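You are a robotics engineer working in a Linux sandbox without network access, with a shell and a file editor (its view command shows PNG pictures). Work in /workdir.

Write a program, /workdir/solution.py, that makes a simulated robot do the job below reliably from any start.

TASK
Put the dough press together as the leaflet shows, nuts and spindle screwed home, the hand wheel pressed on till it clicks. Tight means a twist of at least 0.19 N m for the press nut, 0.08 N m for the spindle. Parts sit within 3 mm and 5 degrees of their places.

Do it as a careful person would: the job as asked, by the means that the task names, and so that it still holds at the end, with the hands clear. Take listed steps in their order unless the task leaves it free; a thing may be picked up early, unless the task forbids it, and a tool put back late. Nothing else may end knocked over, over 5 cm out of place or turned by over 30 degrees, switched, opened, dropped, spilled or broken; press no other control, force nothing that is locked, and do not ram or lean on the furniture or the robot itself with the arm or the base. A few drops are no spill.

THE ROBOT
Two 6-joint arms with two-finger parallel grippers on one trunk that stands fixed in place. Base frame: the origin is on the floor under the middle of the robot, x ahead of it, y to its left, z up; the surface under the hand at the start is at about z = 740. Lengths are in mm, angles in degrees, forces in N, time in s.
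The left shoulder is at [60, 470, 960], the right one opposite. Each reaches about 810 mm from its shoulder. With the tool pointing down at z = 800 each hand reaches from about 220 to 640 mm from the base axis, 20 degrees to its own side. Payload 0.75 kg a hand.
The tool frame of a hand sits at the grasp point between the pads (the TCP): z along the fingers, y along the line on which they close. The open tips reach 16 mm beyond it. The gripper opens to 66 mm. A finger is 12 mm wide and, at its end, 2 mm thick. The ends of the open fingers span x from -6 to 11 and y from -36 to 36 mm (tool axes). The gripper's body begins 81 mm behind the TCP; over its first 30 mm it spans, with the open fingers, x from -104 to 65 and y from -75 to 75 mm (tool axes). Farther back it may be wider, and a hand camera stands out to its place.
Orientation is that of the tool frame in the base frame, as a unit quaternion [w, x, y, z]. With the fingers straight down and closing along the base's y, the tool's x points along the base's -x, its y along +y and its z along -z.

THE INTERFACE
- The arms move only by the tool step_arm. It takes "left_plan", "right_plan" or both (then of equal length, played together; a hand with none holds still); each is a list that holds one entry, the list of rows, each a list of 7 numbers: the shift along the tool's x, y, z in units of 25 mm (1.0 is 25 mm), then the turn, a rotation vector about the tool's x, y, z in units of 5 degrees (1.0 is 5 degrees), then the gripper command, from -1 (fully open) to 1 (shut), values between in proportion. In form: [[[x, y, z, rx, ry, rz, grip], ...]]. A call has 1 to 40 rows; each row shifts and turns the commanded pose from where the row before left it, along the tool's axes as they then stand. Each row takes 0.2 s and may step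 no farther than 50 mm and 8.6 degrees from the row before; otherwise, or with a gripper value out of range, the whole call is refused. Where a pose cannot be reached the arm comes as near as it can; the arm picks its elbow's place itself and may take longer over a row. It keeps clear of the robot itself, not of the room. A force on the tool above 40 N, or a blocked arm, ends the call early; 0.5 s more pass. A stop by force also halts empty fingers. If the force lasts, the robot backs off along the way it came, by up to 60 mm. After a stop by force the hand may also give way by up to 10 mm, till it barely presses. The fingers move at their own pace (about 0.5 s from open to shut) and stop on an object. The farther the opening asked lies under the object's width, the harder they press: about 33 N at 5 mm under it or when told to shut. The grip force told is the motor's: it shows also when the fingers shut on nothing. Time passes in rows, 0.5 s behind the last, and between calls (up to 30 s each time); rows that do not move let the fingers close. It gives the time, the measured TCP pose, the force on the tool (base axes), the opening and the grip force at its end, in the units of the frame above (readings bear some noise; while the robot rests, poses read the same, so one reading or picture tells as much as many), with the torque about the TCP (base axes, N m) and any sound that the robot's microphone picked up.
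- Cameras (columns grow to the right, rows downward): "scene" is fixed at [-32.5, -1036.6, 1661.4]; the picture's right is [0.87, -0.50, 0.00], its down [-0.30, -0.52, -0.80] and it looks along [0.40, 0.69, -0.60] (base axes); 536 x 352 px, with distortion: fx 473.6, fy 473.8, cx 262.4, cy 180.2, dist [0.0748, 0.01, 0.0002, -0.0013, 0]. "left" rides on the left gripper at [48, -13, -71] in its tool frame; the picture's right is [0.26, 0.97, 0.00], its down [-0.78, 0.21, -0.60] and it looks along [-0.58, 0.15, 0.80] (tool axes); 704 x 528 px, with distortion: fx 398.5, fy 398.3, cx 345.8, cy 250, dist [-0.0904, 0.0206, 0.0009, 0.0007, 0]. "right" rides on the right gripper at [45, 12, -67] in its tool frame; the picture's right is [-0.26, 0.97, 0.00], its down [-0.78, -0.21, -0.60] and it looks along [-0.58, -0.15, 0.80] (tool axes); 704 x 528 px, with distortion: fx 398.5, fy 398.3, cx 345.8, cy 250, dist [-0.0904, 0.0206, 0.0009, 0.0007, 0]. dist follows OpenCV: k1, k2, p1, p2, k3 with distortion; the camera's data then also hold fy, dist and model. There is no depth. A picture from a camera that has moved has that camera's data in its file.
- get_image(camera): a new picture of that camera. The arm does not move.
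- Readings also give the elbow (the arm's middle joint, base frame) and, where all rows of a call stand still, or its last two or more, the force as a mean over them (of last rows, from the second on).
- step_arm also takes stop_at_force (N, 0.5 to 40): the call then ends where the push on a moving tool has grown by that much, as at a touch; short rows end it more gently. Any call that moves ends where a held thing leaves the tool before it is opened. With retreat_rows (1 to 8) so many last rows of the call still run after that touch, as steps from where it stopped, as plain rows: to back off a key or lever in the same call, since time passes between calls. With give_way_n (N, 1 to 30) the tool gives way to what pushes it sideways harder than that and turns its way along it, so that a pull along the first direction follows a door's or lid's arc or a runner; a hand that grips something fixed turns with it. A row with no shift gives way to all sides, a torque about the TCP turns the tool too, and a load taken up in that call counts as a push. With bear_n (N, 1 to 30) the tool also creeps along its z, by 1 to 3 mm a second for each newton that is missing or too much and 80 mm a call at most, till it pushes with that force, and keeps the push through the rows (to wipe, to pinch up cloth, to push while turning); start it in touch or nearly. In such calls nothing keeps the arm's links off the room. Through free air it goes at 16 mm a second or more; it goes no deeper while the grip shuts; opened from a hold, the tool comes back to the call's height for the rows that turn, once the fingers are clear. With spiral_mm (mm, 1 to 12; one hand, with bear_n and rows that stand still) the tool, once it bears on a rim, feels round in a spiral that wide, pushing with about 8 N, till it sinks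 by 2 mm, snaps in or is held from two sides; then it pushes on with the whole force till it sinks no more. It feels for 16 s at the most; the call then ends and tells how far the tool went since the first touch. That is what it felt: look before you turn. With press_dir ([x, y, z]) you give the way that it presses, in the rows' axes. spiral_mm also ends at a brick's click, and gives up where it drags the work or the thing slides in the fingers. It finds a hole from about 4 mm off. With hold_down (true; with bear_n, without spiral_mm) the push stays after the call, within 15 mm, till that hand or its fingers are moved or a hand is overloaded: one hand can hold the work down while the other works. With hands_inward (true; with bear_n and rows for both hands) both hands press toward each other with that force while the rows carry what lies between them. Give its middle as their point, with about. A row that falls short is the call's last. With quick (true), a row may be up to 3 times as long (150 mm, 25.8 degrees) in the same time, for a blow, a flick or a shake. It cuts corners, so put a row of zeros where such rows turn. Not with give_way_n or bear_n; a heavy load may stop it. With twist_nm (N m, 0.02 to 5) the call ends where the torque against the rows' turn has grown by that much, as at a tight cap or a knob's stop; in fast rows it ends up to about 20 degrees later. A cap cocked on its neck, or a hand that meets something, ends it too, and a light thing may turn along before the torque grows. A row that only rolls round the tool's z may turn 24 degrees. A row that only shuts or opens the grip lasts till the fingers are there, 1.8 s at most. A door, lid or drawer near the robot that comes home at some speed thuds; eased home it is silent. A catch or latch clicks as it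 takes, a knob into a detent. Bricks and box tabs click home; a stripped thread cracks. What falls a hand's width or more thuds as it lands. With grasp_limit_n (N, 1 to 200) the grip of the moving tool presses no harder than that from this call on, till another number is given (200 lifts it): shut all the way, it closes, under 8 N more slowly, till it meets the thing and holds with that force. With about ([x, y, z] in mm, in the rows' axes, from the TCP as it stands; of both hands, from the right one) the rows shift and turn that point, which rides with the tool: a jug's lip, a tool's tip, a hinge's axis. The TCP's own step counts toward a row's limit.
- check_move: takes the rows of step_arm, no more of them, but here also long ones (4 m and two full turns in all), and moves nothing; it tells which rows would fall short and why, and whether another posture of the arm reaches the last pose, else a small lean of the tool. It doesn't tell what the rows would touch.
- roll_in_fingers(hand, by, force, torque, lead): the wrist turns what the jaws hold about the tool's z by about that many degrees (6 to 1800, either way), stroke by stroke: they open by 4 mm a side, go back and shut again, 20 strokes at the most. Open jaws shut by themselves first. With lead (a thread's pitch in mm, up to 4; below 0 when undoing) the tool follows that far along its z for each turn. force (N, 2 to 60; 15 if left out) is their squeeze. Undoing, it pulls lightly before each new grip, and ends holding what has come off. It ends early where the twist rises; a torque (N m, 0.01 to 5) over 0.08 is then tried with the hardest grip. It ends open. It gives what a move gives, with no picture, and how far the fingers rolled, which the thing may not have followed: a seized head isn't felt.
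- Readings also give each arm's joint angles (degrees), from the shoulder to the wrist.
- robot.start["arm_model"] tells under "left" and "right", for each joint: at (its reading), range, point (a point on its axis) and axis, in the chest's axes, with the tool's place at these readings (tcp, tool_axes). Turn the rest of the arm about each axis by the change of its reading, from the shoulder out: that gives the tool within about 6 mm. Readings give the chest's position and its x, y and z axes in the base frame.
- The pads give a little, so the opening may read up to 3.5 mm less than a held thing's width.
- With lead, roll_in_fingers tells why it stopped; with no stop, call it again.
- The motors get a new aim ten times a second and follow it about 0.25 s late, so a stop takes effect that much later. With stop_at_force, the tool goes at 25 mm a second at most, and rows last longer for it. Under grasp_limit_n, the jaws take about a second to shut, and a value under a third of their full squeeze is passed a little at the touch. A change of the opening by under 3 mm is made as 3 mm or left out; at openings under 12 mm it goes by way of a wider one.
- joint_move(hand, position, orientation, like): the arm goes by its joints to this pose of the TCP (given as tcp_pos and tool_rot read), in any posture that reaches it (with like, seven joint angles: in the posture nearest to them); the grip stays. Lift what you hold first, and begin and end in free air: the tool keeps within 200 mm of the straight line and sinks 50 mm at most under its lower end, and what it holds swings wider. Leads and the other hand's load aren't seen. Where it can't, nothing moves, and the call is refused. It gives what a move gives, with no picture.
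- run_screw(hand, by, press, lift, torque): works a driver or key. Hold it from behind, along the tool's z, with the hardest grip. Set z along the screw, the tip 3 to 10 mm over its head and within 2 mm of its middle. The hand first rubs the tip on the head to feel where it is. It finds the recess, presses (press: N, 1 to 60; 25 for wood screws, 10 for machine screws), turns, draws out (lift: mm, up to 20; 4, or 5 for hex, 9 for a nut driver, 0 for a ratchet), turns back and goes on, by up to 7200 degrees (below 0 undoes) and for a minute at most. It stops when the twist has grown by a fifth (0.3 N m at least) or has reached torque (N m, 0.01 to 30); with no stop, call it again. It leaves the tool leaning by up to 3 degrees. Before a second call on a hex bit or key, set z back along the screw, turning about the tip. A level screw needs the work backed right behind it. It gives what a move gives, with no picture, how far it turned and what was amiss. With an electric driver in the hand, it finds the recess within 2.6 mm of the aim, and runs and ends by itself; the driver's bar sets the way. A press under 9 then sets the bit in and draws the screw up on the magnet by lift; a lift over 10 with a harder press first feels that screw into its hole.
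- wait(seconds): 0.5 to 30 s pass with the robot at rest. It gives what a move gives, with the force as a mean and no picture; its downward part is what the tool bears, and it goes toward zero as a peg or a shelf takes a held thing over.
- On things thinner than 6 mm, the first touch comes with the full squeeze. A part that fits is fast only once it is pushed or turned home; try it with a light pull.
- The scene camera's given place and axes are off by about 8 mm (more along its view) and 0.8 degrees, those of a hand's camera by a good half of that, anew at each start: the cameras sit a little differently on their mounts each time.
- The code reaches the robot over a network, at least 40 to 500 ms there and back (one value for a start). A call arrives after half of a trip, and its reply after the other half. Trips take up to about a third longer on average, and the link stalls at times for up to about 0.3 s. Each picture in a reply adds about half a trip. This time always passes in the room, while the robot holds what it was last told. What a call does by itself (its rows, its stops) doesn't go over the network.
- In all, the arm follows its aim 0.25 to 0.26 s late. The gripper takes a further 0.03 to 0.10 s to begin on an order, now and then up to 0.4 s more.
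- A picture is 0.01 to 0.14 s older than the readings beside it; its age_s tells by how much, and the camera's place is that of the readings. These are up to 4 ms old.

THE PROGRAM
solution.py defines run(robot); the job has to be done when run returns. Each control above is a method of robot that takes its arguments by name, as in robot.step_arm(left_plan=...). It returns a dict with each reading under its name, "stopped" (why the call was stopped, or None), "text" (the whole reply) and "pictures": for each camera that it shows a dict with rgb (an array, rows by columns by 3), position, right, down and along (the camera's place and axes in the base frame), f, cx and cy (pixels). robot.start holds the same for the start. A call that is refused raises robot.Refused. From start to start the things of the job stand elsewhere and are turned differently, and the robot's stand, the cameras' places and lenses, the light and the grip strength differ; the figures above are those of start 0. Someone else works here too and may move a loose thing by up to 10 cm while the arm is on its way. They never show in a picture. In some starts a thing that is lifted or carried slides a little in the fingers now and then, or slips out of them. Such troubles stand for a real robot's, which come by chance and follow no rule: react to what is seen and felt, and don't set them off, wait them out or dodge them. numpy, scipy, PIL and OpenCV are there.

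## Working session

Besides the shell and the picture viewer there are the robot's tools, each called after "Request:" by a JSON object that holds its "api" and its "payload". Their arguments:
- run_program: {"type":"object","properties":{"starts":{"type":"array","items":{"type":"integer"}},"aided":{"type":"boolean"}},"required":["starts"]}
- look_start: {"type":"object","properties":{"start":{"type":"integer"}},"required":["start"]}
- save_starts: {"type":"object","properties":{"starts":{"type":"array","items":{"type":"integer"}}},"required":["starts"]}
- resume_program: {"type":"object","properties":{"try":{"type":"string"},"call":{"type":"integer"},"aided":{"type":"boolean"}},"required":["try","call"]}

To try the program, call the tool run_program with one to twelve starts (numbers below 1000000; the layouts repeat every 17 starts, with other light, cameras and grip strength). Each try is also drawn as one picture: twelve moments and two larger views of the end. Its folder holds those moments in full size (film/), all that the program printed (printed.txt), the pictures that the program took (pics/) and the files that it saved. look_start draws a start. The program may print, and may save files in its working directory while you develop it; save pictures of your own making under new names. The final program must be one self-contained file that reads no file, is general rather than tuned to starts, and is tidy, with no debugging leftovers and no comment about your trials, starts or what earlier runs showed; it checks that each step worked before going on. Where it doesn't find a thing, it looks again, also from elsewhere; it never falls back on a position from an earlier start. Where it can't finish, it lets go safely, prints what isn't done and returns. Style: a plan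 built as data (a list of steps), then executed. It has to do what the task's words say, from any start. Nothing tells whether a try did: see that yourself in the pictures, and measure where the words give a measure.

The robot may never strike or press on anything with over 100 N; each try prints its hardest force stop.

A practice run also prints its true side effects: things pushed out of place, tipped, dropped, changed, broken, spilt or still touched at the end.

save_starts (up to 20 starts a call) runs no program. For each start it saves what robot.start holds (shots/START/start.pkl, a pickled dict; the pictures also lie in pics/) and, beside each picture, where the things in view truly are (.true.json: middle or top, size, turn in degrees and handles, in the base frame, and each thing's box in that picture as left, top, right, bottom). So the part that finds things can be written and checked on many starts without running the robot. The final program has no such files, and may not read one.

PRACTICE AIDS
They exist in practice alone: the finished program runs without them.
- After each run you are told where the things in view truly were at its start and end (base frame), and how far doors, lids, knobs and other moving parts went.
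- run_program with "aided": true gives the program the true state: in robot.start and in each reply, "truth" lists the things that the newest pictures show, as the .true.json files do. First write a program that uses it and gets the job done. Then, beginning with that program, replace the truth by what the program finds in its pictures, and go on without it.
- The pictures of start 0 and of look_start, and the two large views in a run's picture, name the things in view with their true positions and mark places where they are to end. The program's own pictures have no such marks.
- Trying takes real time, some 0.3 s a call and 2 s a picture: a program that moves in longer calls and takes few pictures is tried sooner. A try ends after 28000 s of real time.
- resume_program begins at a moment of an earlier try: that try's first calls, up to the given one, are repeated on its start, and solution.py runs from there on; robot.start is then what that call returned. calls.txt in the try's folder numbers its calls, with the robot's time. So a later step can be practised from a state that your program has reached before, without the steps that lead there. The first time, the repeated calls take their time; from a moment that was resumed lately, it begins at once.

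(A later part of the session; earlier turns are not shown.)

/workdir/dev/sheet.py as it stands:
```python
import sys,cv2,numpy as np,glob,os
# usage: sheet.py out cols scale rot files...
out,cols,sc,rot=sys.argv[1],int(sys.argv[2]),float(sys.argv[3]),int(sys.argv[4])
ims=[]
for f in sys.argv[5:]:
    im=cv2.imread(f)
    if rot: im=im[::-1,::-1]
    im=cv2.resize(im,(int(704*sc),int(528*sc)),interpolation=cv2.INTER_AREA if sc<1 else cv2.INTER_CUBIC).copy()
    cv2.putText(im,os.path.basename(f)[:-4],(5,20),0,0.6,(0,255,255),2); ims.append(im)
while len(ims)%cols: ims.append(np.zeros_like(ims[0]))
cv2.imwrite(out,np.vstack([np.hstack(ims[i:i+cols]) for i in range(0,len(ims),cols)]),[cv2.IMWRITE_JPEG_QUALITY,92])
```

```bash
cd /workdir; ls runs/035_start64/*.jpg | xargs -n1 basename | tr '\n' ' '; python dev/sheet.py /tmp/a.jpg 3 0.62 0 $(ls runs/035_start64/*held.jpg | tail -5 | sed -n '1p;2p;3p;5p') $(ls runs/035_start64/*pry.jpg | sed -n '15p;17p'); grep -n "held yoke" runs/035_start64/log.txt | cut -c1-120
```

```text
s001_yoke.jpg s002_yoke.jpg s003_held.jpg s004_yoke.jpg s005_yoke.jpg s006_yoke.jpg s007_held.jpg s008_pry.jpg s009_pry.jpg s010_pry.jpg s011_pry.jpg s012_pry.jpg s013_pry.jpg s014_pry.jpg s015_pry.jpg s016_pry.jpg s017_pry.jpg s018_pry.jpg s019_pry.jpg s020_pry.jpg s021_pry.jpg s022_pry.jpg s023_pry.jpg s024_watch.jpg s025_watch.jpg s026_watch.jpg s027_watch.jpg s028_lookout.jpg s029_yoke.jpg s030_side.jpg s031_yoke.jpg s032_yoke.jpg s033_held.jpg s034_watch.jpg s035_watch.jpg s036_watch.jpg s037_watch.jpg s038_lookout.jpg s039_yoke.jpg s040_side.jpg s041_yoke.jpg s042_yoke.jpg s043_held.jpg s044_pry.jpg s045_pry.jpg s046_watch.jpg s047_watch.jpg s048_watch.jpg s049_watch.jpg s050_lookout.jpg s051_yoke.jpg s052_side.jpg s053_yoke.jpg s054_yoke.jpg s055_held.jpg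 s056_watch.jpg s057_watch.jpg s058_watch.jpg s059_watch.jpg s060_watch.jpg s061_lookout.jpg s062_yoke.jpg s063_side.jpg s064_yoke.jpg s065_yoke.jpg s066_held.jpg s067_pry.jpg s068_pry.jpg s069_watch.jpg s070_watch.jpg s071_watch.jpg s072_watch.jpg 26:  held yoke 0.77 191.9 [-0.63 -0.11 -0.18 -0.86 -0.97  0.17]
73:  held yoke 0.71 181.35 [ 0.82  0.15  0.36  0.01 -0.19 -0.12]
237:  held yoke 0.77 164.78 [ 0.79 -0.17 -0.06 -0.13  0.1  -0.02]
321:  held yoke 0.74 164.68 [ 0.34  0.14  0.17 -0.3  -0.01 -0.23]
403:  held yoke 0.83 198.0 [-0.13 -0.39 -0.12 -2.    0.03 -0.46]
493:  held yoke 0.74 172.63 [ 0.58 -0.12  0.08 -0.07  0.12  0.07]
```

View /tmp/a.jpg

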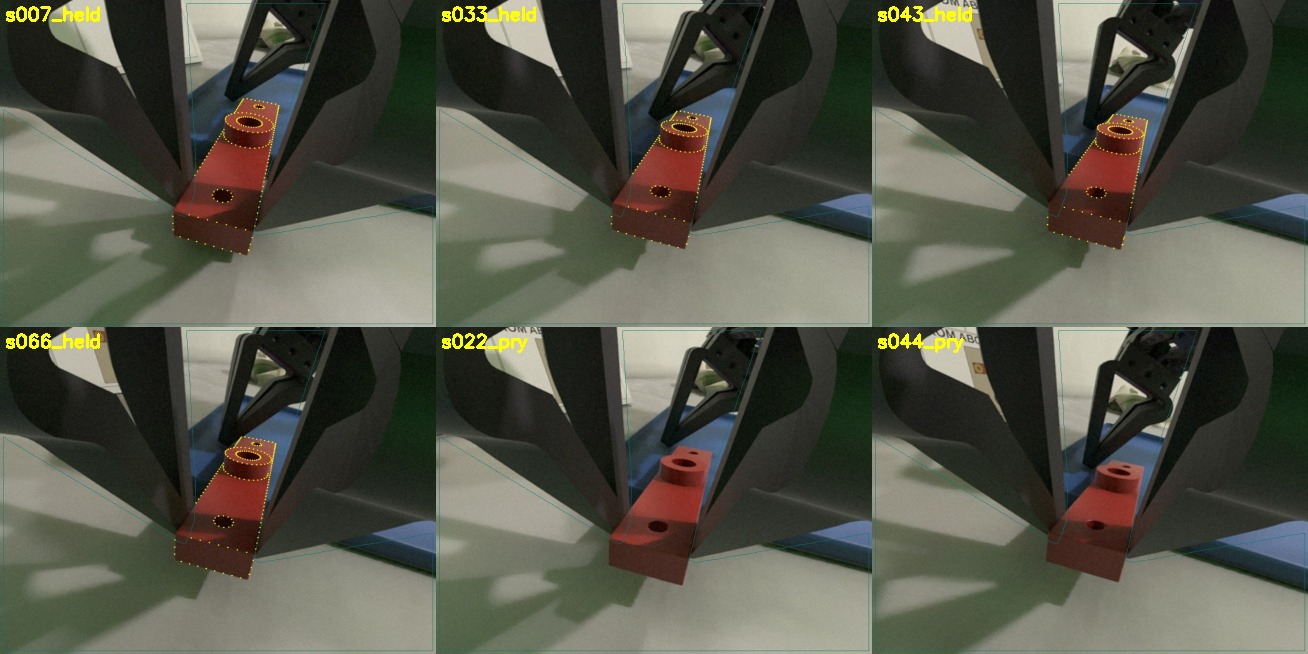

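```bash
cd /workdir; wc -l src/*; cat src/77_pry.py
```

```text
   167 src/10_math.py
   236 src/20_shapes.py
   198 src/30_view.py
   218 src/40_arm.py
   116 src/50_gauge.py
   125 src/55_things.py
   268 src/60_bench.py
    51 src/65_grips.py
    66 src/70_setup.py
   234 src/75_carry.py
   108 src/77_pry.py
   160 src/80_stand.py
   259 src/85_seat.py
    75 src/90_plan.py
  2281 total


# ---------------------------------------------------------------- a yoke that is jammed on a tray's rim

def is_jammed(bench, part):
    """Whether the yoke reaches across a rim and yet lies level, or has not come off that rim since."""
    off = bench.off_trays(apply(part.pose, part.shape.core)[:, :2])
    part.jammed = part.shape is YOKE and off.min() < -20 and off.max() > 20 and (part.jammed or lean(part.pose) < 4)
    return part.jammed


def grip_along(bench, arm, part, along, height):
    hold = part.holds[0]._replace(height=height)
    tools = shift(x=along) @ grips(hold, hold.turns)
    scores = rate(bench, arm, part, part.pose, hold, tools, 0, True)
    return Grip(scores.max(), arm, hold, tools[np.unravel_index(scores.argmax(), scores.shape)])


def shift_all(things, move):
    for thing in things:
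        thing.pose = move @ thing.pose


def draw_tray(bench, part, tray, arm):
    """Draws yoke and tray along the table, just so far that the other hand gets at the yoke's free end."""
    load = [thing for thing in bench.things if thing is part or thing.pose is not None and thing.seat is None
            and (abs(apply(inv(tray.pose), thing.middle)[:2]) < (140, 125)).all()]
    others = [solid for solid in bench.solids() if all(solid[1] is not thing.pose for thing in load)]
    floor = np.c_[grid(np.linspace(-140, 140, 20), np.linspace(-125, 125, 18), [6]), np.zeros(360)]
    start, grip, side = part.pose, grip_along(bench, arm, part, -30, 8), -SIDE[arm.hand]
    ways = grid(np.arange(-200, 41, 20), side * np.arange(0, 201, 20), side * np.array([0, 10, 20]))
    for x, y, turn in ways[np.argsort(norm(ways, axis=1))] if grip.score > NONE else []:
        move = frame(Rz(turn), start[:3, 3] + (x, y, 0)) @ frame(p=-start[:3, 3])
        if bench.clearance((move @ tray.pose)[None], floor, others, 0)[0] > 3 and slack(inverse(arm.hand, move @ start @ grip.tool)) > 0:
            shift_all(load, move)
            score = grip_along(bench, bench.other(arm), part, POST_X, 5).score
            shift_all(load, inv(move))
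            if score > 3:
                break
    else:
        raise Trouble('the yoke is jammed on the rim, out of reach of one hand')
    log('  draw', x, y, turn, score, grip.score)  #dbg
    if take(bench, part, grip):
        arm.steer(shift(z=5) @ move @ start @ inv(arm.grip))
        arm.budge(np.array([0, 0, -8]))
        let_go(arm, 45)
        bench.measure(part, arm.picture(), 5)
        turn = wrap(heading(part.pose[:2, 0]) - heading(start[:2, 0]), 180)
        shift_all(set(load) - {part}, frame(Rz(turn), (*part.pose[:2, 3], 0)) @ frame(p=(*-start[:2, 3], 0)))


def place_to_hold_down(bench, part, grip, presser):
    """A pose for shut fingers on the tray, near the yoke and clear of the hand that takes it."""
    spots, lifting = apply(part.pose, grid((-45, -65, -85), (-32, 32), [0]))[:, :2], part.pose @ grip.tool
    spots = bench.free_spots(spots[bench.off_trays(spots) < -14], 14)
    tools = [pointing(presser.hand, (*spot, TRAY_FLOOR), pitch) @ shift(z=-16) for spot in spots for pitch in (20, 30)]
    tools = np.array([T for T in tools if slack(inverse(presser.hand, T)) > 2])
    if not len(tools):
        raise Trouble('there is no place to hold the tray down')
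    gaps = apart(inv(lifting) @ tools, hand_balls(presser.hand, 0), hand_balls(grip.arm.hand, grip.hold.opening))
    log('  hold down', gaps)  #dbg
    return tools[np.argmax(np.minimum(gaps, 30) - 0.2 * norm(tools[:, :3, 3] - lifting[:3, 3], axis=1))]


def pull_apart(lifter, presser):
    """One hand bears down and the other pulls up steadily, till it comes away."""
    arms, push, pull = (lifter, presser), 28, 18
    starts = [arm.pose for arm in arms]
    for _ in range(80):
        rise, tipping = (arm.pose[2, 3] - start[2, 3] for arm, start in zip(arms, starts))
        rise, pull = rise - 2 * max(tipping, 0), pull * (0.9 if tipping > 3 else 1)
        log('  pry', rise, tipping, push, pull, [presser.reply[arm.hand + '_contact_force'] for arm in (lifter, presser)], truly(lifter.held))  #dbg
        if rise > 32:
            return True
        steady = presser.bear(starts[1], -push) and lifter.bear(shift(z=rise) @ starts[0], pull)
        reply = lifter.robot.wait(seconds=8 if steady else 0.5)
        log('  waited', reply['t'], reply['stopped'], extra(reply))  #dbg
        snap('pry', lifter.picture(), [])  #dbg
        for arm in arms:
            arm.take(reply)
            if reply['stopped'] or not steady:
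                arm.forget_command()
        push = push if steady else max(push - 2, 20)
    return False


def pry_loose(bench, part):
    """Lifts the yoke off the rim by its free end, while the other hand holds the tray down."""
    tray = min((tray for tray in bench.trays if tray.pose is not None), key=lambda tray: norm(tray.middle - part.middle))
    presser = bench.arms[tray.hand]
    if bench.off_trays(apply(part.pose, [(POST_X, 0, 0)])[:, :2])[0] < 0:
        part.pose = part.pose @ frame(Rz(180))
    grip = grip_along(bench, bench.other(presser), part, POST_X, 5)
    log(' pry', grip.score, part.pose[:3, 3], lean(part.pose))  #dbg
    if grip.score == NONE:
        return draw_tray(bench, part, tray, presser)
    tool, presser.opening = place_to_hold_down(bench, part, grip, presser), 0
    bench.go(presser, shift(z=20) @ tool)
    presser.creep(tool, (10, 3, -3))
    if take(bench, part, grip, helped=True):
        part.jammed = not pull_apart(grip.arm, presser)
        for arm in (grip.arm, presser):
            arm.bear(arm.pose, 0)
        presser.glide(presser.pose @ shift(z=-50), 0.2, free=False)
        if part.jammed:
            let_go(grip.arm)
            raise Trouble('the yoke does not come off the rim')
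        put_away(bench, grip.arm)
```

```bash
cd /workdir; cat src/75_carry.py
```

```text
# ---------------------------------------------------------------- taking parts up and putting them down

def measure_held(arm, view):
    """Measures how the part sits between the pads."""
    part, into = arm.held, carry(shift(-arm.hold.pad[0], 0, -arm.hold.pad[1]) @ arm.grip)
    for sigmas in ((1, 0.4, 1, 0.7, 2, 1), (3, 0.5, 4, 1, 12, 2)):
        match = view.locate(part.shape, inv(arm.mount) @ arm.grip, into @ spread(sigmas) @ into.T)
        log('  held', part.name, match.quality, match.seen, between(arm.grip, arm.mount @ match.pose))  #dbg
        if match.quality > part.least - 0.05:
            arm.grip = arm.mount @ match.pose
            return True
    return False


def miss(part):
    """Notes that the part was not to be had where it seemed to lie; at the second time that place is ruled out."""
    if part.missed is not None and norm(part.missed - part.last) < 8:
        part.mistaken.append(part.last)
    part.pose, part.missed = None, part.last
    return False


def take(bench, part, grip, helped=False):
    """Takes the part up, or only grips it while the other hand helps.  False if it does not lie where it was thought to."""
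    arm, hold = grip.arm, grip.hold
    arm.opening, planned = hold.opening, part.pose
    over = apply(planned, part.shape.rim)[:, 2].max() - apply(planned @ grip.tool, (0, 0, 16))[2] + 7
    (bench.travel if helped else bench.go)(arm, shift(z=over + 35) @ planned @ grip.tool)
    for sigma in (7, 2):
        part.last = part.middle
        if not bench.measure(part, arm.picture(), sigma):
            return miss(part)
        moved = between(planned, part.pose)
        if norm(moved[:3]) > 18 or norm(moved[3:]) > 12:
            return False
        tool = part.pose @ grip.tool
        if sigma == 7:
            arm.glide(shift(z=over) @ tool, 0.15)
    arm.creep(tool, (over / 2 + 1, 3, 0.5))
    arm.set_opening(0)
    log('  closed', part.name, arm.gap, arm.reply[arm.hand + '_gripper_force'], between(tool, arm.pose))  #dbg
    if not -6 < arm.gap - hold.width < 1.7:
        arm.set_opening(hold.opening)
        arm.glide(shift(z=over + 20) @ arm.pose, 0.2, free=False)
        return miss(part)
    arm.held, arm.hold, arm.grip = part, hold, inv(arm.pose) @ part.pose
    arm.grip[1, 3] -= apply(arm.grip, (0, 0, hold.height))[1]
    part.pose, part.last, part.missed, part.mistaken = None, None, None, []
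    if not helped:
        arm.glide(shift(z=25) @ arm.pose, 0.15)
    view = arm.picture()
    measure_held(arm, view)
    snap('held', view, [(part.shape, arm.pose @ arm.grip)])  #dbg
    return True


def best_turn(bench, arm, goal, turns):
    """The goal for the held part, turned as suits the arm."""
    score = rate(bench, arm, arm.held, goal, arm.hold, frame(Rz(turns)) @ inv(arm.grip), spare=-0.5)
    log('  best turn', score.max(), turns[score.argmax()])  #dbg
    return goal @ frame(Rz(turns[score.argmax()])) if score.max() > NONE else None


def let_go(arm, rise=30):
    part, arm.held = arm.held, None
    part.pose = arm.pose @ arm.grip
    part.last = part.middle
    arm.set_opening(arm.hold.opening)
    arm.glide(shift(z=rise) @ arm.pose, 0.15, free=False)


def set_down(bench, arm, goal):
    """Puts the held part on the table."""
    part = arm.held
    bench.go(arm, shift(z=15) @ goal @ inv(arm.grip))
    measure_held(arm, arm.picture())
    arm.glide(shift(z=-4) @ goal @ inv(arm.grip), 0.06, free=False)
    log('  set down', between(goal, arm.pose @ arm.grip))  #dbg
    let_go(arm, 45)
    part.pose = frame(goal[:3, :3], np.r_[part.pose[:2, 3], goal[2, 3]])
    if not bench.measure(part, arm.picture(), 5):
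        part.pose = None


def open_places(bench, part, near, tilt, avoid=None):
    """Poses where the part has room at this tilt: on the trays, then on the table in front of them, the nearest first."""
    size, places = max(part.shape.radius, part.shape.height / 2), []
    spots = bench.free_spots(grid(np.arange(240, 620, 12.0), np.arange(-500, 501, 12.0)), size + 22, part)
    spots = spots[np.argsort(norm(spots - near, axis=1))]
    spots = spots if avoid is None else spots[~avoid(spots, size + 40)]
    off = bench.off_trays(spots)
    for floor, some in ((TRAY_FLOOR, spots[off < -size - 26]), (TABLE, spots[(off > size + 22) & (spots[:, 0] < 420)])):
        for _ in range(5):
            if len(some):
                places += [part.shape.resting(tilt, yaw, some[0], floor) for yaw in range(0, 360 if tilt else part.shape.period or 1, 30)]
                some = some[norm(some - some[0], axis=1) > 45]
    return places


def put_away(bench, arm):
    """Puts down whatever the hand holds."""
    for tilt in arm.held.shape.rests:
        for place in open_places(bench, arm.held, arm.pose[:2, 3], tilt):
            goal = best_turn(bench, arm, place, ANY_TURN)
            if goal is not None:
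                return set_down(bench, arm, goal)
    raise Trouble('there is no room for the %s' % arm.held.name)


def plan_move(bench, part, near, suits, avoid):
    """A grip and an open place that suits the part.  One that has to be turned far goes by way of its side."""
    def can_be_righted(pose):
        upright = part.shape.resting(rests[0], 0, apply(pose, (0, 0, part.shape.height / 2))[:2], part.shape.lowest(pose))
        return best_grip(bench, part, takings(bench, part, pose, part.grabs, 0.5), upright, ANY_TURN, 0.5).score > NONE

    rests = part.shape.rests
    places = open_places(bench, part, near, rests[0], avoid)
    sides = open_places(bench, part, near, rests[-1], avoid) if rests[-1] and lean(part.pose) > 45 else []
    for spare in (1, 0, -1):
        ways = takings(bench, part, part.pose, part.grabs, spare)
        for some, good in [(places, suits), (sides, can_be_righted), (places * (spare < 0), np.any)]:
            found = ((best_grip(bench, part, ways, place, ANY_TURN, max(spare, 0)), place) for place in some)
            found = list(islice(((grip, place) for grip, place in found if grip.score > NONE and good(place)), 3))
            if found:
                return max(found, key=lambda pair: pair[0].score)
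    raise beyond_reach(part)


def beyond_reach(part):
    """Gives up a place where no hand can get at the part; it is looked for elsewhere first."""
    part.mistaken.append(part.middle)
    part.pose = None
    return Trouble('no hand can get at the %s' % part.name)


def apart(tools, mine, theirs):
    """How far one hand's balls keep from the other's, at each of its poses in that one's frame."""
    return (norm(apply(tools, mine[:, :3])[:, :, None] - theirs[:, :3], axis=-1) - mine[:, 3:] - theirs[:, 3]).min((1, 2))


def plan_meeting(giver, taker):
    """Where one hand holds its part out to the other, top first, and the other's grip on it, clear of the first one's fingers."""
    hold = giver.held.holds[-1]
    tools = grips(hold._replace(tilts=UPRIGHT), hold.turns)[0]
    gaps = apart(giver.grip @ tools, hand_balls(taker.hand, hold.opening), hand_balls(giver.hand, giver.hold.opening))
    tools = tools[gaps > gaps.max() - 0.5]
    x, z, swing, dip, turn = grid((300, 350, 400), (1090, 1140, 1190, 1240), np.arange(-40, 41, 20), (-20, 0, 20), ANY_TURN).T
    poses = frame(Rz(swing) @ Rx(dip - 90 * SIDE[taker.hand]) @ Rz(turn), np.c_[x, 0 * x, z])
    joints = np.minimum(slack(inverse(giver.hand, poses @ inv(giver.grip)))[:, None], slack(inverse(taker.hand, poses[:, None] @ tools)))
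    upward = np.minimum((poses @ inv(giver.grip))[:, None, 2, 0], (poses[:, None] @ tools)[..., 2, 0])
    score = np.minimum(joints, 12) + 6 * upward - z[:, None] / 40
    best = np.unravel_index(score.argmax(), score.shape)
    log('  meeting', poses[best[0]][:3, 3], swing[best[0]], dip[best[0]], 'joints', joints[best], 'up', upward[best], 'gap', gaps.max())  #dbg
    return poses[best[0]], hold, tools[best[1]]


def hand_over(bench, giver):
    """Passes the held part to the other hand, which takes it from its top."""
    part, taker = giver.held, bench.other(giver)
    pose, hold, tool = plan_meeting(giver, taker)
    bench.go(giver, pose @ inv(giver.grip))
    measure_held(giver, giver.picture())
    pose, taker.opening = giver.pose @ giver.grip, FULL_OPENING
    bench.travel(taker, pose @ tool @ shift(z=-85))
    for _ in range(3):
        for back, sigma in ((50, 8), (26, 3), (0, 1.5)):
            view = taker.picture()
            sighting = sight(view, part.shape, pose, sigma, (), sigma, sigma / 2)
            log('  offered', sighting[1:], (sighting.pose - pose)[:3, 3], between(pose, sighting.pose)[3:])  #dbg
            snap('offered', view, [(part.shape, sighting.pose)])  #dbg
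            pose, taker.opening = sighting.pose if sighting.quality > part.least - 0.1 else pose, hold.opening
            taker.steer(pose @ tool @ shift(z=-back))
        taker.set_opening(0)
        log('  closed', part.name, taker.gap, between(pose @ tool, taker.pose))  #dbg
        if -6 < taker.gap - hold.width < 1.7:
            giver.held, taker.held, taker.hold, taker.grip = None, part, hold, inv(tool)
            giver.set_opening(giver.hold.opening)
            giver.glide(giver.pose @ shift(z=-70), 0.2, free=False)
            measure_held(taker, view := taker.picture())
            snap('held', view, [(part.shape, taker.pose @ taker.grip)])  #dbg
            return
        taker.set_opening(FULL_OPENING)
        taker.glide(taker.pose @ shift(z=-85), 0.2, free=False)
    raise Trouble('the %s cannot be passed on' % part.name)


def turn_over(bench, part):
    """Rights a part that lies upside down: one hand takes it as it lies, the other takes it over and puts it down."""
    for spare in (1, 0, -1):
        arm, hold, scores = max(takings(bench, part, part.pose, part.grabs, spare), key=lambda way: way[2].max())
        if scores.max() > NONE:
            log(' turn over', part.name, scores.max(), arm.hand, hold[:2], hold.tilts[np.unravel_index(scores.argmax(), scores.shape)[0]])  #dbg
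            if take(bench, part, Grip(0, arm, hold, grips(hold, hold.turns)[np.unravel_index(scores.argmax(), scores.shape)])):
                hand_over(bench, arm)
                put_away(bench, bench.other(arm))
            return
    raise beyond_reach(part)


def move_aside(bench, part, near, suits=lambda place: True, avoid=None):
    if lean(part.pose) > 130:
        return turn_over(bench, part)
    grip, place = plan_move(bench, part, near, suits, avoid)
    log(' aside', part.name, grip.score, grip.arm.hand, grip.hold[:2], 180 - lean(grip.tool), round(lean(part.pose)), 'to', round(lean(place)), place[:3, 3], heading(place[:2, 2]))  #dbg
    if take(bench, part, grip):
        goal = best_turn(bench, grip.arm, place, ANY_TURN)
        set_down(bench, grip.arm, place if goal is None else goal)


def fetch(bench, part, place, turns):
    """Gets the part into a hand so that it can go to this place on the stand, by way of the table where a new grip is needed."""
    def grip_at(pose):
        return best_grip(bench, part, takings(bench, part, pose, part.holds), bench.gauge.stand @ place, turns)

    for arm in bench.arms.values():
        if arm.held is part and best_turn(bench, arm, bench.gauge.stand @ place, turns) is not None:
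            return arm
        if arm.held:
            put_away(bench, arm)
    for _ in range(8):
        if part.pose is None:
            bench.look_for(part)
        if is_jammed(bench, part):
            pry_loose(bench, part)
            continue
        grip = grip_at(part.pose)
        log(' fetch', part.name, grip.score, grip.arm and (grip.arm.hand, grip.hold.width, 180 - lean(grip.tool), inverse(grip.arm.hand, part.pose @ grip.tool).round()))  #dbg
        if grip.score == NONE:
            move_aside(bench, part, (400, 260 * SIDE[part.hand]), lambda pose: grip_at(pose).score > 9)
        elif take(bench, part, grip):
            return grip.arm
    raise Trouble('the %s cannot be taken up' % part.name)
```

```bash
cd /workdir; cat src/40_arm.py; cat src/90_plan.py
```

```text
# ---------------------------------------------------------------- one arm

STIFFNESS = np.array([43, 265, 227, 10.3, 37, 10.4])  # of the joints, in N m a radian


class Trouble(Exception):
    """A step did not work out."""


class Arm:
    """Moves one arm along joint paths.  The readings are off by self.error: six joint angles, then a nudge of the
    camera on its mount.  Friction leaves each joint behind its command, by self.lag[0] when it last turned
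    backward and by self.lag[1] when it last turned forward; the commands make up for that."""

    def __init__(self, robot, hand):
        self.robot, self.hand, self.error = robot, hand, np.zeros(12)
        self.opening, self.held, self.hold, self.grip, self.clicks = FULL_OPENING, None, None, None, 0
        self.lag = np.array([[0.25, 1.0, 0.45, 0.1, 0.25, 0.2], [-0.2, -0.4, -0.45, -0.3, -0.25, -0.2]])
        self.take(robot.start)
        self.told_mount = inv(forward(hand, self.reading)) @ View(robot.start['pictures'][hand]).told
        self.way, self.command, self.lost, self.parked = np.zeros(6), self.reading.copy(), True, False

    def take(self, reply):
        self.reply, self.gap = reply, reply[self.hand + '_finger_gap']
        told = frame(from_quaternion(reply[self.hand + '_tool_rot']), reply[self.hand + '_tcp_pos'])
        self.reading = inverse(self.hand, told)
        self.clicks += any(sound in str(reply.get('heard')) for sound in ('click', 'snap'))
        return reply

    @property
    def q(self):
        return self.reading + self.error[:6]

    @property
    def pose(self):
        return forward(self.hand, self.q)

    @property
    def mount(self):
        return self.told_mount @ nudge(self.error[6:])

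    def camera(self, view, error=None):
        error = self.error if error is None else error
        return forward(self.hand, view.reading + error[:6]) @ self.told_mount @ nudge(error[6:])

    def picture(self, masked=True):
        view = View(self.robot.get_image(camera=self.hand)['pictures'][self.hand])
        view.arm, view.reading = self, inverse(self.hand, view.told @ inv(self.told_mount))
        self.reading = view.reading
        if masked:
            view.mask_fingers(inv(self.mount), self.gap + 2 * (self.opening == 0))
        return view

    def check_hold(self):
        if self.held and self.gap < self.hold.width - 7:
            part, self.held, self.opening = self.held, None, self.hold.opening
            part.lose(self.pose[:3, 3])
            raise Trouble('the %s slipped out of the fingers' % part.name)

    def behind(self, way):
        return self.lag.mean(0) + way * (self.lag[1] - self.lag[0]) / 2

    @property
    def aim(self):
        """Where the joints would come to rest in free air."""
        return self.command + self.behind(self.way) + self.error[:6]

    def leverage(self, q, joints=3):
        """How the tool's point moves with each of the first joints."""
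        return (forward(self.hand, q + 0.01 * np.eye(6)[:joints])[:, :3, 3] - forward(self.hand, q)[:3, 3]).T / 0.01

    def send(self, commands, **options):
        """Plays one row for each set of joint angles.  False if the arm was stopped."""
        poses = forward(self.hand, np.vstack([self.command, commands]))
        rows, grip = [], float(np.clip(1 - 2 * self.opening / FULL_OPENING, -1, 1))
        for a, b in zip(poses, poses[1:]):
            step = between(a, b).round(7)
            pieces = int(max(norm(step[:3]) / 48, norm(step[3:]) / 8.4)) + 1 if step[:5].any() else 1 + int(abs(step[5]) / 24)
            part = nudge(step / pieces)[:3, :3].T
            for k in range(pieces):
                ahead = np.linalg.matrix_power(part, k) @ step[:3]
                rows.append((np.r_[ahead / 25, step[3:] / 5] / pieces).tolist() + [grip])
        for first in range(0, len(rows), 40):
            reply = self.take(self.robot.step_arm(**{self.hand + '_plan': [rows[first:first + 40]]}, **options))
            log('    send', len(rows), reply['t'], 'lag', self.reading - commands[-1], extra(reply))  #dbg
            if reply['stopped'] or 'out of reach' in reply['text']:
                self.forget_command()
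                self.check_hold()
                return False
        self.command = np.array(commands[-1])
        self.check_hold()
        return True

    def forget_command(self):
        self.command, self.way, self.lost = self.reading.copy(), np.zeros(6), True

    def regain(self):
        """Gives the arm a command that is known: the pose where it stands."""
        aim = self.reading - self.behind(0)
        T = forward(self.hand, aim)
        try:
            self.take(self.robot.joint_move(hand=self.hand, position=T[:3, 3].tolist(), orientation=to_quaternion(T[:3, :3])))
            log('    regain', self.reading - aim, extra(self.reply))  #dbg
        except self.robot.Refused:
            log('    regain refused')  #dbg
            return
        self.command, self.way, self.lost = aim, np.zeros(6), False

    def follow(self, path, pace=1.0, free=True, **options):
        """Goes through the joint angles of path, easing in and out; pace 1 is about 200 mm a second."""
        path = np.vstack([self.aim, path])
        poses = forward(self.hand, path)
        turns = lean(inv(poses[:-1]) @ poses[1:]) / 7
        moves = norm(np.diff(poses[:, :3, 3], axis=0), axis=1) / 42
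        clock = np.r_[0, np.cumsum(np.max([turns, moves, abs(np.diff(path, axis=0)).max(1) / 7.5], 0) / pace + 1e-9)]
        speed = np.ones(int(clock[-1]) + 2 + min(2, int(clock[-1])))
        speed[0], speed[-2:] = 0.5, (0.5, 0.2)
        commands, last = [], path[0]
        for t in np.cumsum(speed) / speed.sum() * clock[-1]:
            q = np.array([np.interp(t, clock, column) for column in path.T])
            self.way, last = np.clip(self.way + (q - last) / 0.08, -1, 1), q
            commands.append(q - self.error[:6] - self.behind(self.way))
        if not self.send(commands, **options):
            return False
        if free and not self.lost:
            self.learn_lag()
        return True

    def learn_lag(self):
        miss = np.linalg.solve(self.leverage(self.q), self.pose[:3, 3] - forward(self.hand, self.aim)[:3, 3])
        if abs(miss).max() > 2.5:
            self.lost = True
            return
        share = np.clip(1 + np.outer((-1, 1), self.way[:3]), 0, 1)
        self.lag[:, :3] += 0.8 * share * miss
        short = np.maximum(0.2 - (self.lag[0, :3] - self.lag[1, :3]), 0)
        self.lag[:, :3] += (1 - share) * np.outer((1, -1), short)

    def line(self, T, start=None):
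        """Joint angles along the straight way to the pose T."""
        start = forward(self.hand, self.aim) if start is None else start
        step = between(start, T)
        shares = np.linspace(0, 1, int(max(norm(step[:3]) / 10, norm(step[3:]) / 4)) + 2)[1:]
        return joints_for(self.hand, start @ nudge(np.outer(shares, step)), 3)

    def glide(self, T, pace=0.3, **options):
        return self.follow(self.line(T), pace, **options)

    def miss(self, T):
        """How far the tool's point, or the foot of what it holds, is from where it would be at T."""
        return ((T - self.pose) @ (self.grip if self.held else np.eye(4)))[:3, 3]

    def budge(self, step):
        """Shifts the commanded pose, without making up for friction."""
        shares = 1 - np.linspace(1, 0, 5 + int(norm(step) / 4))[1:] ** 1.5
        return self.send(joints_for(self.hand, frame(p=np.outer(shares, step)) @ forward(self.hand, self.command), 5))

    def steer(self, T):
        """Goes straight to T, and makes up for what the readings then show to be missing."""
        self.glide(T, 0.12, free=False)
        for _ in range(3):
            log('   steer', self.miss(T), between(self.pose, T)[3:])  #dbg
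            if norm(self.miss(T)) > 1.2:
                self.budge(0.7 * self.miss(T))

    def creep(self, T, rises, within=1.5):
        """Comes down on T by way of the rises above it, and steers by the readings."""
        for k, rise in enumerate([*rises, *[rises[-1]] * 2]):
            miss = self.miss(shift(z=rise) @ T)
            log('   creep', rise, miss)  #dbg
            if k >= len(rises) and norm(miss[:2]) < within and miss[2] > -1.5:
                break
            self.budge(np.r_[0.7 * miss[:2], min(0.8 * miss[2], 0)])

    def yielding(self, force):
        """By how much the joints give under a force at the tool's point."""
        return np.degrees(np.degrees(self.leverage(self.q, 6)).T @ force / 1000 / STIFFNESS)

    def bear(self, T, force):
        """Stays at T, where the tool is held up, and pulls upward with this force."""
        rest = joints_for(self.hand, T, 3) - self.error[:6] - self.behind(0)
        return self.send(np.linspace(self.command, rest + self.yielding((0, 0, force)), 5)[1:])

    def press(self, most):
        """Bears down harder and harder until something clicks."""
        rest, clicks = self.command.copy(), self.clicks
        for force in range(8, most + 1, 4):
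            if not self.send(np.linspace(self.command, rest + self.yielding((0, 0, -force)), 4)[1:]):
                return
            log('  press', force, self.pose[:3, 3], self.reply[self.hand + '_contact_force'], extra(self.reply))  #dbg
            if self.clicks > clicks:
                break
        self.send(np.linspace(self.command, rest, 4)[1:])

    def roll(self, angle, step=23.5, **options):
        """Turns the wrist about the tool's z; a positive angle screws in."""
        angles = np.linspace(0, -SIDE[self.hand] * angle, int(np.ceil(abs(angle) / step)) + 1)[1:]
        return self.send(self.command + np.outer(angles, np.eye(6)[5]), **options)

    @property
    def rolled(self):
        return -SIDE[self.hand] * self.command[5]

    @property
    def twist(self):
        """The torque with which the wrist screws in."""
        return -self.pose[:3, 2] @ self.reply[self.hand + '_wrist_torque']

    def set_opening(self, opening, **options):
        self.opening = opening
        return self.send([self.command] * 3, **options)

    def feel(self, force, width):
        """Bears down and feels round for an opening."""
        self.send([self.command] * 3, bear_n=force, spiral_mm=width, press_dir=(-self.pose[2, :3]).tolist())
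        self.forget_command()


# ---------------------------------------------------------------- the plan

def on_axis(z):
    return shift(0, POST_Y, z)


def on_stud(name, side):
    return Seat(name, shift(side * POST_X, POST_Y, POST_TOP + YOKE_BAR), STUD_TOP - POST_TOP - YOKE_BAR, 6.5)


PLAN = [
    ('check the hand cameras', check_cameras),
    ('look over the left side', survey, 'left'),
    ('look over the right side', survey, 'right'),
    ('slide the stand within reach', bring_stand_near),
    ('look over the right side again', survey, 'right'),
    ('look over the left side again', survey, 'left'),
    ('lay the noodle die in the cradle', lay_in, Seat('noodle die', on_axis(LEDGE), 4)),
    ('lay the ribbon die in its ring', lay_in, Seat('ribbon die', shift(0, RING_Y, RING_FLOOR), RING_TOP - RING_FLOOR, turns=HALF_TURNS)),
    ('set the barrel on the die', lay_in, Seat('barrel', on_axis(LEDGE + DIE_BODY), 5, 0, 'noodle die')),
    ('put the piston in the barrel', lay_in, Seat('piston', on_axis(LEDGE + DIE_TOP), 54.5, 5, 'barrel', rub=False, fall=5)),
    ('put the yoke on the studs', lay_in, Seat('yoke', on_axis(POST_TOP), STUD_TOP - POST_TOP, turns=HALF_TURNS)),
    ('screw the first nut home', screw_in, on_stud('first nut', 1), Thread(1, 0.19)),
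    ('screw the second nut home', screw_in, on_stud('second nut', -1), Thread(1, 0.19)),
    ('screw the spindle home', screw_in, Seat('spindle', on_axis(SPINDLE_FOOT), POST_TOP + YOKE_TOP - SPINDLE_FOOT, 14), Thread(3, 0.08)),
    ('press the hand wheel on', press_on, Seat('hand wheel', on_axis(SPINDLE_FOOT + COLLAR_TOP), SPINDLE_TOP - COLLAR_TOP, 3)),
]
TRIES = 5


def attempt(bench, name, action, *arguments):
    try:
        action(bench, *arguments)
        return True
    except (Trouble, bench.robot.Refused, np.linalg.LinAlgError) as trouble:
        print('Trying to %s: %s' % (name, trouble))
        log('TROUBLE', trouble)  #dbg
        return False


def seats(step):
    return [item for item in step if isinstance(item, Seat)]


def undone(bench, done):
    """The steps that are still to do, or to do again since their part has come off."""
    done -= {step[0] for step in PLAN for seat in seats(step) if bench.parts[seat.part].seat is None}
    return [step for step in PLAN if step[0] not in done]


def clear_hands(bench):
    for arm in bench.arms.values():
        if arm.held:
            put_away(bench, arm)
        if arm.opening == 0:
            arm.set_opening(min(arm.gap + 10, FULL_OPENING))
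    for arm in bench.arms.values():
        bench.park(arm)


def run(robot):
    bench, done, failures = Bench(robot), set(), Counter()
    done |= {step[0] for step in PLAN[:restore(bench)]}  #dbg
    while (steps := undone(bench, done)) and failures[steps[0][0]] < TRIES:
        if not failures[steps[0][0]] and checkpoint(bench, [s[0] for s in PLAN].index(steps[0][0]), steps[0][0]): return  #dbg
        if attempt(bench, *steps[0]):
            done.add(steps[0][0])
        else:
            failures[steps[0][0]] += 1
            attempt(bench, 'look the press over', review, seats(steps[0]))
    checkpoint(bench, len(PLAN), 'end')  #dbg
    any(attempt(bench, 'clear the hands', clear_hands) for _ in range(TRIES))
    print('Not done: ' + '; '.join(step[0] for step in steps) if steps else 'The press is put together.')
```

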